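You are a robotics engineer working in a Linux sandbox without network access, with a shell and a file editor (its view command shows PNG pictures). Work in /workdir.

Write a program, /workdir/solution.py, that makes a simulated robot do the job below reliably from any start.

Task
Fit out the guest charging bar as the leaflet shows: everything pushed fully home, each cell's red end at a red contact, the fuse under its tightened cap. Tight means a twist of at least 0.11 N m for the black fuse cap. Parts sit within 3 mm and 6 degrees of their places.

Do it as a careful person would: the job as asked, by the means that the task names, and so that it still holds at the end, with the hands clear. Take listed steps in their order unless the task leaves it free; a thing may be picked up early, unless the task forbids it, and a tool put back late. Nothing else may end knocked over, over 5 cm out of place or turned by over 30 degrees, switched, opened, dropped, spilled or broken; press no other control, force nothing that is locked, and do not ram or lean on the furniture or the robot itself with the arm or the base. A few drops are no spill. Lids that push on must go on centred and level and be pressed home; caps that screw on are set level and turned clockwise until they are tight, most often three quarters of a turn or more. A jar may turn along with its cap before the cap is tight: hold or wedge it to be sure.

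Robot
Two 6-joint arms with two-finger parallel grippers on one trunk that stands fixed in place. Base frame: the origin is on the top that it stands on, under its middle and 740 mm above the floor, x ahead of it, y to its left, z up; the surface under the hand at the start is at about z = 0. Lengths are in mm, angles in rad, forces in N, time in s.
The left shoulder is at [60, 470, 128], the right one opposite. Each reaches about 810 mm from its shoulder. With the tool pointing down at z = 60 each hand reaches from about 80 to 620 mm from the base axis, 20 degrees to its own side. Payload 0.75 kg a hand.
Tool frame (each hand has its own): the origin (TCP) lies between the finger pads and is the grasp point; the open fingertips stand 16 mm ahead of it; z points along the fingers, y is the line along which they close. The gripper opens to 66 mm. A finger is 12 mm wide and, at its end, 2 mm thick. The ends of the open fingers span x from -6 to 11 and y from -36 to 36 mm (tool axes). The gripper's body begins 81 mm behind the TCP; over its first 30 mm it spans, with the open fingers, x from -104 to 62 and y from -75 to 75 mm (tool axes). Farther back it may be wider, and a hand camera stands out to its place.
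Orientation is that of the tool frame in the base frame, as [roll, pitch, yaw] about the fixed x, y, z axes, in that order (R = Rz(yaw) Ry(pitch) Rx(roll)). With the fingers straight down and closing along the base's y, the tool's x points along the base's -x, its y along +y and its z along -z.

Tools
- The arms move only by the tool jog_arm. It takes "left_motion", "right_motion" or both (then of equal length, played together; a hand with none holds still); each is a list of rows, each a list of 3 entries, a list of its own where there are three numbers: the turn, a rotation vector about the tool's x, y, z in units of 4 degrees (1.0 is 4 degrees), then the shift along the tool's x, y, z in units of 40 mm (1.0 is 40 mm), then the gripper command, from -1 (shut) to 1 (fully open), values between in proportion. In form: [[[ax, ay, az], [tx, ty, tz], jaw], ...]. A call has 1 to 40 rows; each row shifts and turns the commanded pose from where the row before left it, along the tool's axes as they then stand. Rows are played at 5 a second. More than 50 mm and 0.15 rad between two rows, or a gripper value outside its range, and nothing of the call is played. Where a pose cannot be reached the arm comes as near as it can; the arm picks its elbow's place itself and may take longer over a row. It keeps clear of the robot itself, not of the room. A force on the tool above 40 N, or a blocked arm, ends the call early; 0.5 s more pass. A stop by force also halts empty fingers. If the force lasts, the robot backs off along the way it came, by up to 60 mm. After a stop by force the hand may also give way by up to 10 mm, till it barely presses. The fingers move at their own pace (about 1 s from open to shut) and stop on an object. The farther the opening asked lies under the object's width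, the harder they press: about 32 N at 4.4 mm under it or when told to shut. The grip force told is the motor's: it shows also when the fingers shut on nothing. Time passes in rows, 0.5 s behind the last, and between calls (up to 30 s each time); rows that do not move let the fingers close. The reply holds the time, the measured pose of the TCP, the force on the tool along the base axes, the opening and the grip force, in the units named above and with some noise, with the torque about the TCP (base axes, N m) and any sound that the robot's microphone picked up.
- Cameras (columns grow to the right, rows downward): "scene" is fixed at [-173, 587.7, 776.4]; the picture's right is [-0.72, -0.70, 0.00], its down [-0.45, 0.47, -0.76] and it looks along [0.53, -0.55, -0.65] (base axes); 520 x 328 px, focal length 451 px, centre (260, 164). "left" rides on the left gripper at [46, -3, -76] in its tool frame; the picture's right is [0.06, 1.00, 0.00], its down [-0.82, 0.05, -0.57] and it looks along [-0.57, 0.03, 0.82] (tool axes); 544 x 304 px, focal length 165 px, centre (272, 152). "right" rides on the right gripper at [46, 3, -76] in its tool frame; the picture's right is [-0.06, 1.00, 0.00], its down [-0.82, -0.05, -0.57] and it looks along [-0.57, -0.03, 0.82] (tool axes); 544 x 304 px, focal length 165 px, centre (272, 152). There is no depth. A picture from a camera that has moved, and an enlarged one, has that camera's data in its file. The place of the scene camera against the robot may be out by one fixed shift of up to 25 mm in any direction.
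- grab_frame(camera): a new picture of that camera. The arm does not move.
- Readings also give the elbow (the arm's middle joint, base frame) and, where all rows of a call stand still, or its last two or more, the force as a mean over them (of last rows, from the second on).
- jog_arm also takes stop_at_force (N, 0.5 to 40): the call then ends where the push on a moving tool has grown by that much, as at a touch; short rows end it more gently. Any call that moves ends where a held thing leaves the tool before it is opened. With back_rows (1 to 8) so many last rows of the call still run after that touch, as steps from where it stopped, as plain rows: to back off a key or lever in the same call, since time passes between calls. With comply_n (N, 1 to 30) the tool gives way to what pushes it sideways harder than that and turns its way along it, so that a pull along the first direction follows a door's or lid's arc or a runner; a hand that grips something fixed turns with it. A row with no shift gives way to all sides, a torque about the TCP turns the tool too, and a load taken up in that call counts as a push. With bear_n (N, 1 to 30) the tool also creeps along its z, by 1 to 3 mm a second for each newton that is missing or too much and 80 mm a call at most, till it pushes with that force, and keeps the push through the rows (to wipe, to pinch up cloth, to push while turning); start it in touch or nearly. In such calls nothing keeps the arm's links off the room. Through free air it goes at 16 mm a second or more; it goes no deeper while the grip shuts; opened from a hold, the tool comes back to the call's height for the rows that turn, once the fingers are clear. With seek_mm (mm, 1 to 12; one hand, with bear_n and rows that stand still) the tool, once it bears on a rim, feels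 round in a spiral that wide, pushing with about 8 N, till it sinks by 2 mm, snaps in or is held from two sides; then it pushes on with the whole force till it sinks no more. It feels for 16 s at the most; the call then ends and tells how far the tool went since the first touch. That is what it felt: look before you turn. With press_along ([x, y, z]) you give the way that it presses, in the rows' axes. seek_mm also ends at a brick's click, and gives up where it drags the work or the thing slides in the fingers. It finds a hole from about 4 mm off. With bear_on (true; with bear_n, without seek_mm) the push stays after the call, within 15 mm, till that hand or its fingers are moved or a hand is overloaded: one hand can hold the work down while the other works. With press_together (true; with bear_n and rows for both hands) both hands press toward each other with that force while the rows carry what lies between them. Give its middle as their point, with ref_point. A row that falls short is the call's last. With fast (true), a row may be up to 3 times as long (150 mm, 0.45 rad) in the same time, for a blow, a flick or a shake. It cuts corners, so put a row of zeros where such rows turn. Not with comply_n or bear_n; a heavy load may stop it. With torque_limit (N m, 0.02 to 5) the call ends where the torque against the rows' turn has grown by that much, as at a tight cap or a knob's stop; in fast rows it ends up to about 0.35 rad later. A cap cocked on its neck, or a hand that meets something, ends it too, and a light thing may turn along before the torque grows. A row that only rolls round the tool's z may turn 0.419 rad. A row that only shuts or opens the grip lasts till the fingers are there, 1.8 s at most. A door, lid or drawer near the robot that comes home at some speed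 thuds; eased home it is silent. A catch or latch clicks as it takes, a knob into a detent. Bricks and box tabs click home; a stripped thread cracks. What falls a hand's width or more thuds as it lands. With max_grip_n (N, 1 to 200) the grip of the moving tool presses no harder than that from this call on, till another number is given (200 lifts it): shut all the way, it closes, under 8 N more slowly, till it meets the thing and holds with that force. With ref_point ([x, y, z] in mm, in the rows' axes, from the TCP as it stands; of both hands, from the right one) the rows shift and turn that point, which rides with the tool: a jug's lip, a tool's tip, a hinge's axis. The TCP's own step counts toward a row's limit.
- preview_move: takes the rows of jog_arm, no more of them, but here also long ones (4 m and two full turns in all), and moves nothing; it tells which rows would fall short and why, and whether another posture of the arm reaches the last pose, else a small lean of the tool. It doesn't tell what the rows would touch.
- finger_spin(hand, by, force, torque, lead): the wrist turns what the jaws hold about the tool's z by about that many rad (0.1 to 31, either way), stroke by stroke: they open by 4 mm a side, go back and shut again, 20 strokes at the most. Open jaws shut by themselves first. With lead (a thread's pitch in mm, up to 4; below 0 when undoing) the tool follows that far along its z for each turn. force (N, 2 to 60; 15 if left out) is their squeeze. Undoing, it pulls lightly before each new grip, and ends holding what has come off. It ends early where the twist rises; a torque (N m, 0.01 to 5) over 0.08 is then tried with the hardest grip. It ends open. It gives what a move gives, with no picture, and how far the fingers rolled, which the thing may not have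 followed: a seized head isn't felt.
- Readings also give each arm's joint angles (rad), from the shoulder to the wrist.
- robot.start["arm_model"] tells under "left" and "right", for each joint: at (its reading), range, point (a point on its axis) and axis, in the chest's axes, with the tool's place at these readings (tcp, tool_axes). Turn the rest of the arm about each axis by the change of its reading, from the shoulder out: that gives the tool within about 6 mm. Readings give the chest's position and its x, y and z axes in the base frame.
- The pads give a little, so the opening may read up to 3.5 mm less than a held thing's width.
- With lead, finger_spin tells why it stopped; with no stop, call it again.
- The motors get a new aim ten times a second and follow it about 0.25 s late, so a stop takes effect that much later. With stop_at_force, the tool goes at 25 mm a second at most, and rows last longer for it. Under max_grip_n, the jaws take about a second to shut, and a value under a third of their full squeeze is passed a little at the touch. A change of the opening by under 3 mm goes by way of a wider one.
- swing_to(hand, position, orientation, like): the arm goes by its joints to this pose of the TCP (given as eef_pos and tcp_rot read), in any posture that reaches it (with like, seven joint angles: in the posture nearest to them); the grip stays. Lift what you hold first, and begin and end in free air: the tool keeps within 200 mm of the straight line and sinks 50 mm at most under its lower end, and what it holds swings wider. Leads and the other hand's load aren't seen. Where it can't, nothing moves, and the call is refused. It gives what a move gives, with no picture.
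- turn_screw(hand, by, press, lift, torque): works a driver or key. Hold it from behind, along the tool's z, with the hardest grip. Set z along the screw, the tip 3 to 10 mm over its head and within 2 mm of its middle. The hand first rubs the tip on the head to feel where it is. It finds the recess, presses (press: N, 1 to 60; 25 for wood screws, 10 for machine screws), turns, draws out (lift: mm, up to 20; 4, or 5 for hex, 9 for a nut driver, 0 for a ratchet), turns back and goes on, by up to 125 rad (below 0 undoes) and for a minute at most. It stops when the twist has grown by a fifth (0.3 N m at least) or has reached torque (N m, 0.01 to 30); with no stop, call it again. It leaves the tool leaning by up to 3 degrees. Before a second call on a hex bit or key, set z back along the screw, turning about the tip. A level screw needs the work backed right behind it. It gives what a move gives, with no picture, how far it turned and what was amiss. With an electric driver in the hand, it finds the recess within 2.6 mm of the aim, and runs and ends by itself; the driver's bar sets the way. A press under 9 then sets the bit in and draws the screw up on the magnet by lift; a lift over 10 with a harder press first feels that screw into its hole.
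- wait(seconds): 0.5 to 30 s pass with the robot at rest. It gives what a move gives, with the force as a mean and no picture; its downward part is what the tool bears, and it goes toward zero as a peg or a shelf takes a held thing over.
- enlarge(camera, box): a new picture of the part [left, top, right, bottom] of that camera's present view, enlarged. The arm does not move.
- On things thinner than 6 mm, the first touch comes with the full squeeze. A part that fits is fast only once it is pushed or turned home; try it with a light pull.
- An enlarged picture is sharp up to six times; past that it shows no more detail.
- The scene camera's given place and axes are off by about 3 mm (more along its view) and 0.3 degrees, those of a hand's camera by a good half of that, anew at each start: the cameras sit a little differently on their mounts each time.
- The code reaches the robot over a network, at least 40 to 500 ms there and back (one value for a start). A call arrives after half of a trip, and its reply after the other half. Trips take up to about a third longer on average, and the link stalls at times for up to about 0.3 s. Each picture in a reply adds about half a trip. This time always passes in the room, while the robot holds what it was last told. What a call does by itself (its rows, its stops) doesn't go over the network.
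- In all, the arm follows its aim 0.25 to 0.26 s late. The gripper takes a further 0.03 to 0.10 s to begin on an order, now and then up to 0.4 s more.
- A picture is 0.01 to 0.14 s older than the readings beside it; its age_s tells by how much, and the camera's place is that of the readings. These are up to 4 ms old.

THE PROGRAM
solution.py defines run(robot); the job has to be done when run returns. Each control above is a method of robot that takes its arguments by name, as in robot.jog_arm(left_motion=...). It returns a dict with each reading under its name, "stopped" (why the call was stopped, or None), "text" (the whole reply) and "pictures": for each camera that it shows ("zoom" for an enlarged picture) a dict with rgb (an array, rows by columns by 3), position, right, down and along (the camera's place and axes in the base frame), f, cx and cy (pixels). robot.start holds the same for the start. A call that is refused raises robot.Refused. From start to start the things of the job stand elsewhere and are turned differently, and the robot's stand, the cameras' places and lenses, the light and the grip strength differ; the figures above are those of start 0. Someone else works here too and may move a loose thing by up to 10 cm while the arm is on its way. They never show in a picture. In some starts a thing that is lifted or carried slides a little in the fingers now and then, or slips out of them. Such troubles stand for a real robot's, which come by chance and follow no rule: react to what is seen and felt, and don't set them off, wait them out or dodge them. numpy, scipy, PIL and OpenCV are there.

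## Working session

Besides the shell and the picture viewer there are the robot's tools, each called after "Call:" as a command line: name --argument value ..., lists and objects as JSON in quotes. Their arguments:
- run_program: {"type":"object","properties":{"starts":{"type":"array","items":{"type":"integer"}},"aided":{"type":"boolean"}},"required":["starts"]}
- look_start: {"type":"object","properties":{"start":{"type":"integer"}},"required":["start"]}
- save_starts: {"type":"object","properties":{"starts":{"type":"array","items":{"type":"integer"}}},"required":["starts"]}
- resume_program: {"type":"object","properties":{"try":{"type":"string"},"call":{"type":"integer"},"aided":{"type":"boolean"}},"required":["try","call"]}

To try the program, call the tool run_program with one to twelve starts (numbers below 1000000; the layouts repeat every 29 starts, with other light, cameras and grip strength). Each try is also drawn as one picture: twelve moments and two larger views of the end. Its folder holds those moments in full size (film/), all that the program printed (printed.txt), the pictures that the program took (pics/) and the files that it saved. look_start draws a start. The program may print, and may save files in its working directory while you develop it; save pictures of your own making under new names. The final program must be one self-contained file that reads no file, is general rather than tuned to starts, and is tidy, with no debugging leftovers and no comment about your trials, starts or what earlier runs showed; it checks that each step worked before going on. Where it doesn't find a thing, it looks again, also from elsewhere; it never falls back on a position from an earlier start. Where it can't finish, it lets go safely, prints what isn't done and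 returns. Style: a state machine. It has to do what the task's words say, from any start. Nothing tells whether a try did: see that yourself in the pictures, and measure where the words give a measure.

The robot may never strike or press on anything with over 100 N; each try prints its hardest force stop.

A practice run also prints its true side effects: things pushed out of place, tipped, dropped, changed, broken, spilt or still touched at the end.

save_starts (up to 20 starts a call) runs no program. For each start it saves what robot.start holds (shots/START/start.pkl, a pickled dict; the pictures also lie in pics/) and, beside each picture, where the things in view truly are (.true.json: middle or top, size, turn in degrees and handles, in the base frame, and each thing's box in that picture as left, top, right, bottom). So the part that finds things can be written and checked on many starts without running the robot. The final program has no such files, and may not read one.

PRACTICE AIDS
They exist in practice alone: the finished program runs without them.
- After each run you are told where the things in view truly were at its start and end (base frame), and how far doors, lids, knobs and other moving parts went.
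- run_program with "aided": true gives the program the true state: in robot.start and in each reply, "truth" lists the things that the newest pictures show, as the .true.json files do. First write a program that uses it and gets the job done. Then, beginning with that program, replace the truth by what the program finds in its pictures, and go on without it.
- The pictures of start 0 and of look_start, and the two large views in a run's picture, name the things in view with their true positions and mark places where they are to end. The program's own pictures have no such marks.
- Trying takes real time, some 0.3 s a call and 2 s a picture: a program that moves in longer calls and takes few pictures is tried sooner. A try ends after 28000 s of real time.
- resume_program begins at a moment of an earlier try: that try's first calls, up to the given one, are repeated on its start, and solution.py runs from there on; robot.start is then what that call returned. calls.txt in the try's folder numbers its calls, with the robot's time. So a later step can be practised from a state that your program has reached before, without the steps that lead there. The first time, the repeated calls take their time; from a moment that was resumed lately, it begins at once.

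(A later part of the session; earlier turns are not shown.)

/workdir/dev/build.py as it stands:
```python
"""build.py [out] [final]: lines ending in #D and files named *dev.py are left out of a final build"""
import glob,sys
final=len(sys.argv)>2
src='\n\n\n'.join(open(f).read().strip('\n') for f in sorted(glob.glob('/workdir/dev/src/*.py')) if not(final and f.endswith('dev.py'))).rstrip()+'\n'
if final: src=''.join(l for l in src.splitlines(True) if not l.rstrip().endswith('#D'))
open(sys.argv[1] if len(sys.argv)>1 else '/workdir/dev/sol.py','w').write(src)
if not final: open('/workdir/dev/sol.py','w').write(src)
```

View /tmp/c.jpg

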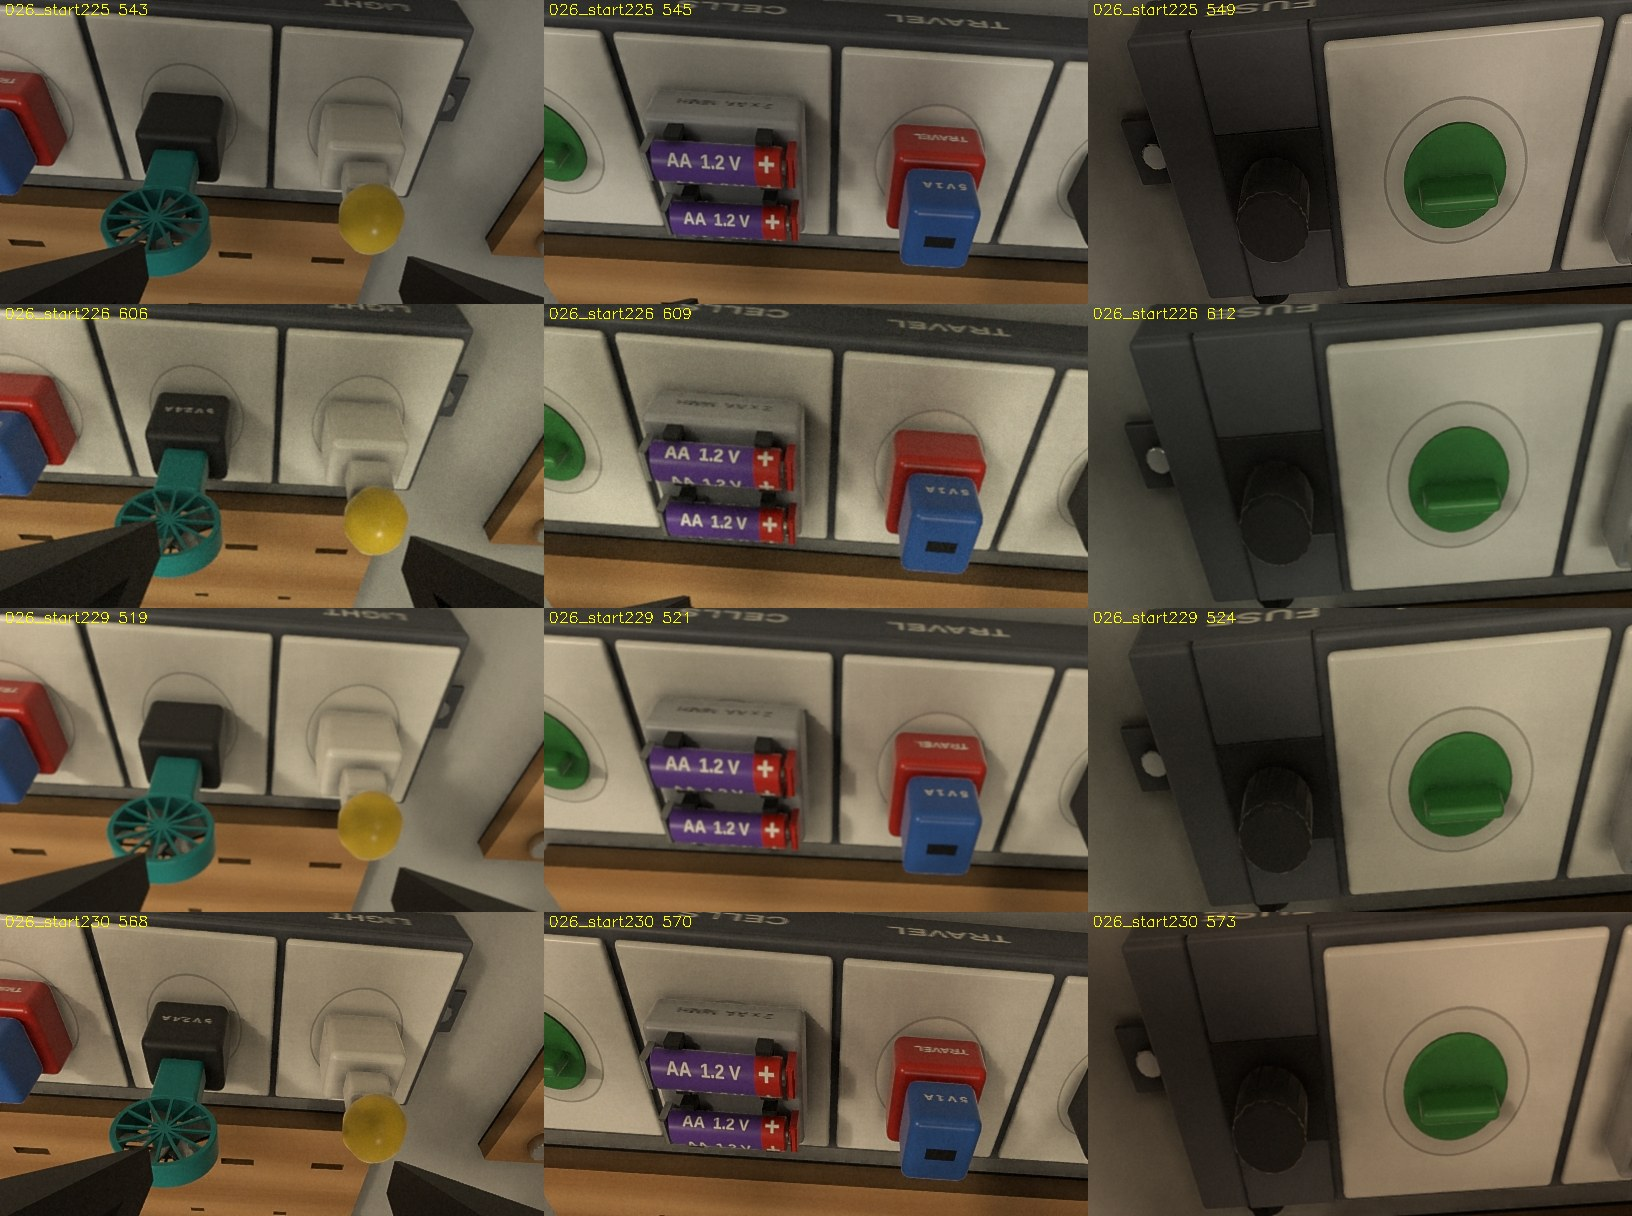

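View /tmp/b.jpg

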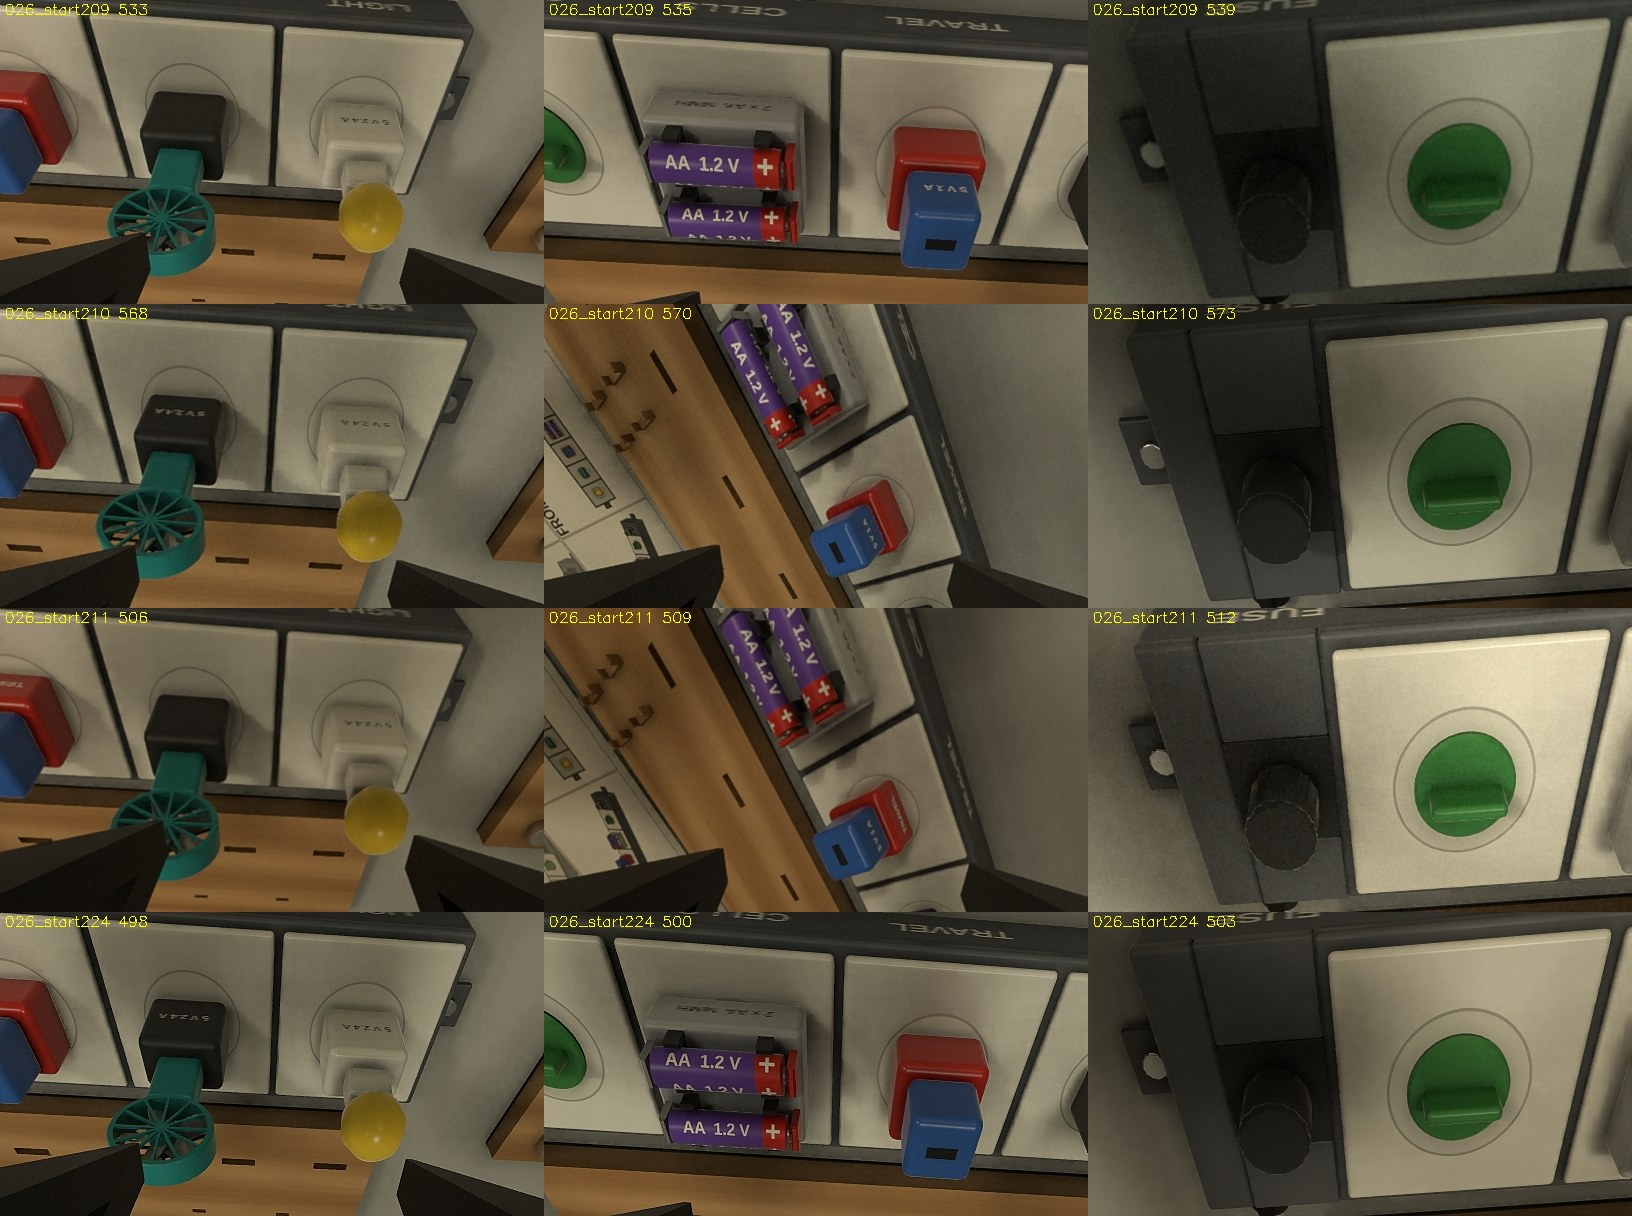

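View /tmp/a.jpg

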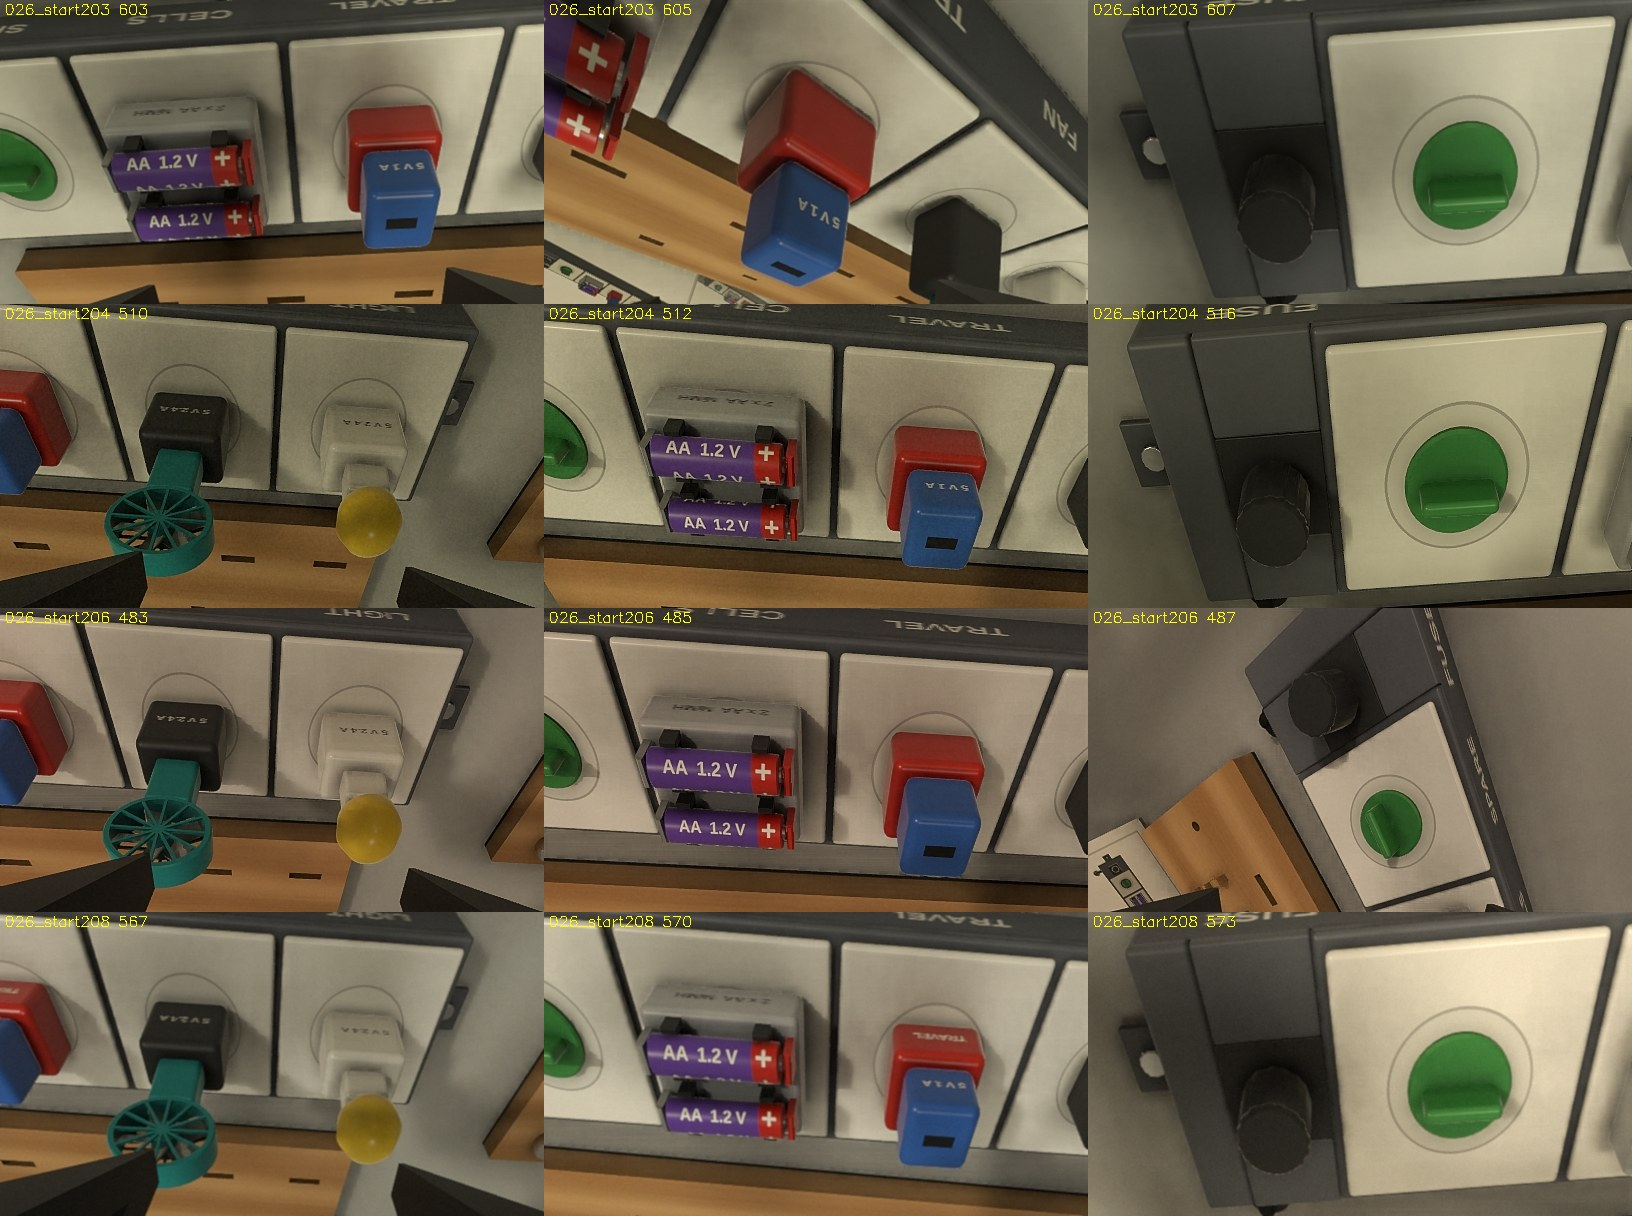

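```bash
cd /workdir/dev; cat > strip.py <<'E'
"""strip.py OUT cols width FOLDER:a-b ... : the program's pictures by number"""
import sys,glob,cv2,numpy as np
out,cols,w=sys.argv[1],int(sys.argv[2]),int(sys.argv[3]); ims=[]
for a in sys.argv[4:]:
    f,r=a.split(':'); lo,hi=map(int,r.split('-'))
    for p in sorted(glob.glob(f'../runs/{f}/pics/*_zoom.png')):
        n=int(p.split('/')[-1].split('_')[0])
        if lo<=n<=hi:
            im=cv2.resize(cv2.imread(p),(w,w*304//544),interpolation=cv2.INTER_AREA); cv2.putText(im,f'{f[-3:]} {n}',(4,14),0,0.5,(0,255,255),1); ims.append(im)
while len(ims)%cols: ims.append(ims[0]*0)
cv2.imwrite(out,np.vstack([np.hstack(ims[i:i+cols]) for i in range(0,len(ims),cols)]),[1,88])
E
python3 strip.py /tmp/m.jpg 6 272 026_start208:57-80 026_start210:57-80 026_start226:78-102
```

```text
(no output)
```

View /tmp/m.jpg

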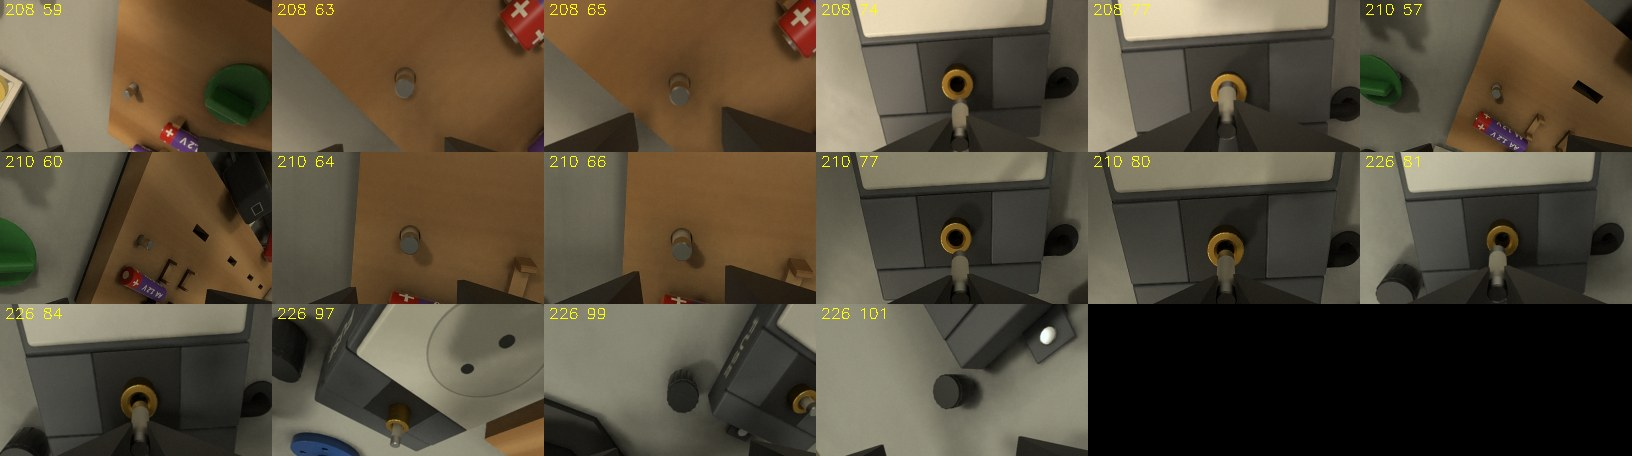

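```bash
cd /workdir/dev; python3 strip.py /tmp/m.jpg 6 272 026_start208:78-135 026_start210:81-120 026_start226:55-73 026_start226:173-240; sed -n 160,185p ../runs/026_start226/calls.txt
```

```text
160 369.5 s enlarge
161 372.9 s jog_arm
162 373.2 s enlarge
163 379.5 s jog_arm
164 386.9 s jog_arm
165 387.1 s enlarge
166 389.2 s jog_arm
167 389.4 s enlarge
168 391.1 s jog_arm
169 392.4 s jog_arm
170 393.8 s jog_arm
171 395.2 s jog_arm
172 396.6 s jog_arm
173 397.9 s jog_arm
174 400.2 s jog_arm
175 401.3 s jog_arm
176 403.9 s jog_arm
177 411.9 s jog_arm
178 412.2 s enlarge
179 415.2 s jog_arm
180 415.4 s enlarge
181 418.2 s jog_arm
182 419.5 s jog_arm
183 420.8 s jog_arm
184 422.7 s jog_arm
185 424.6 s jog_arm
```

View /tmp/m.jpg

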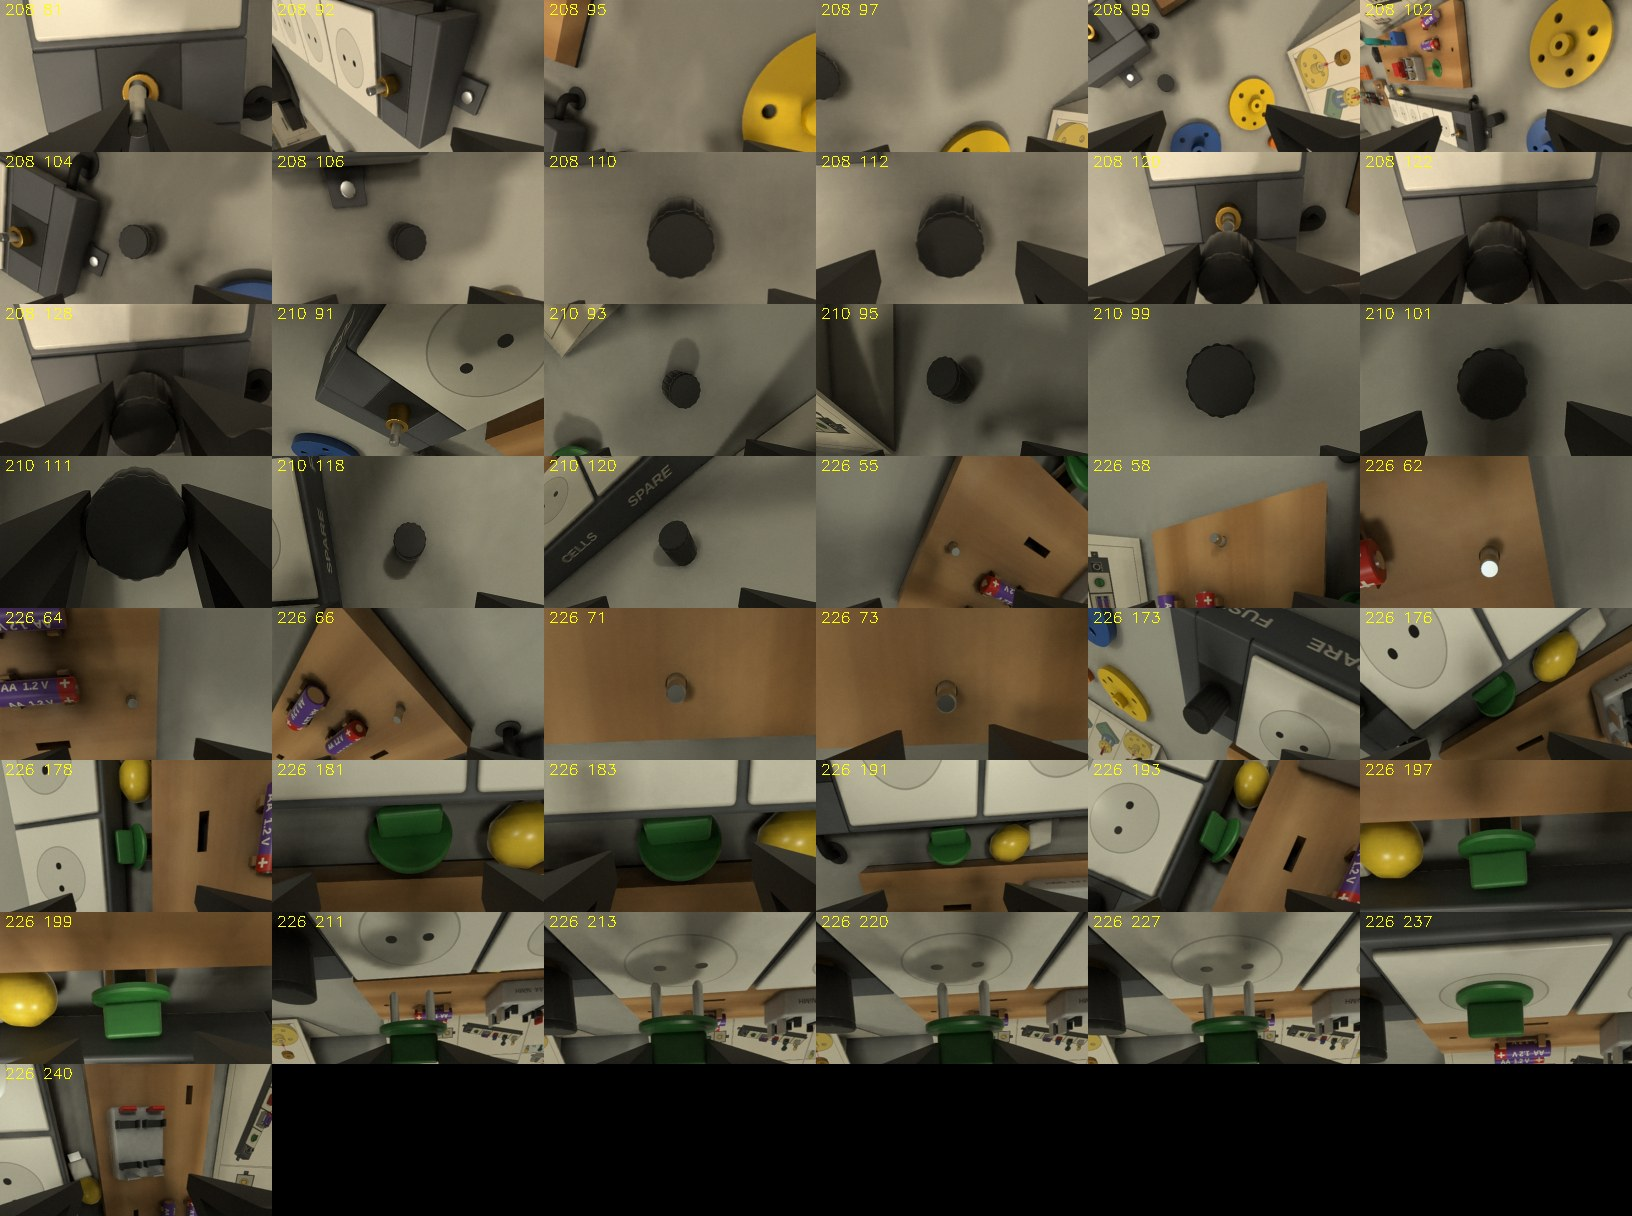

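```bash
cd /workdir/dev; cp /workdir/solution.py final_026.py; cat resume.txt; python3 build.py /workdir/solution.py; grep -c "#D" /workdir/solution.py; sed -n 1,55p src/12_dev.py | grep -n -i resume
```

```text
017_start25 147
37
12:            d, n = open('/workdir/dev/resume.txt').read().split(); L = rec.load('/workdir/runs/' + d)
13:            s.start = L[0][2]; s.old = [x[2] for x in L if x[0] == 'put' and x[1] == int(n) and x[2][0] == 'state'][-1]; s.log('resumed', d, s.old[1:3])
16:    def resume(s, J, state):
```

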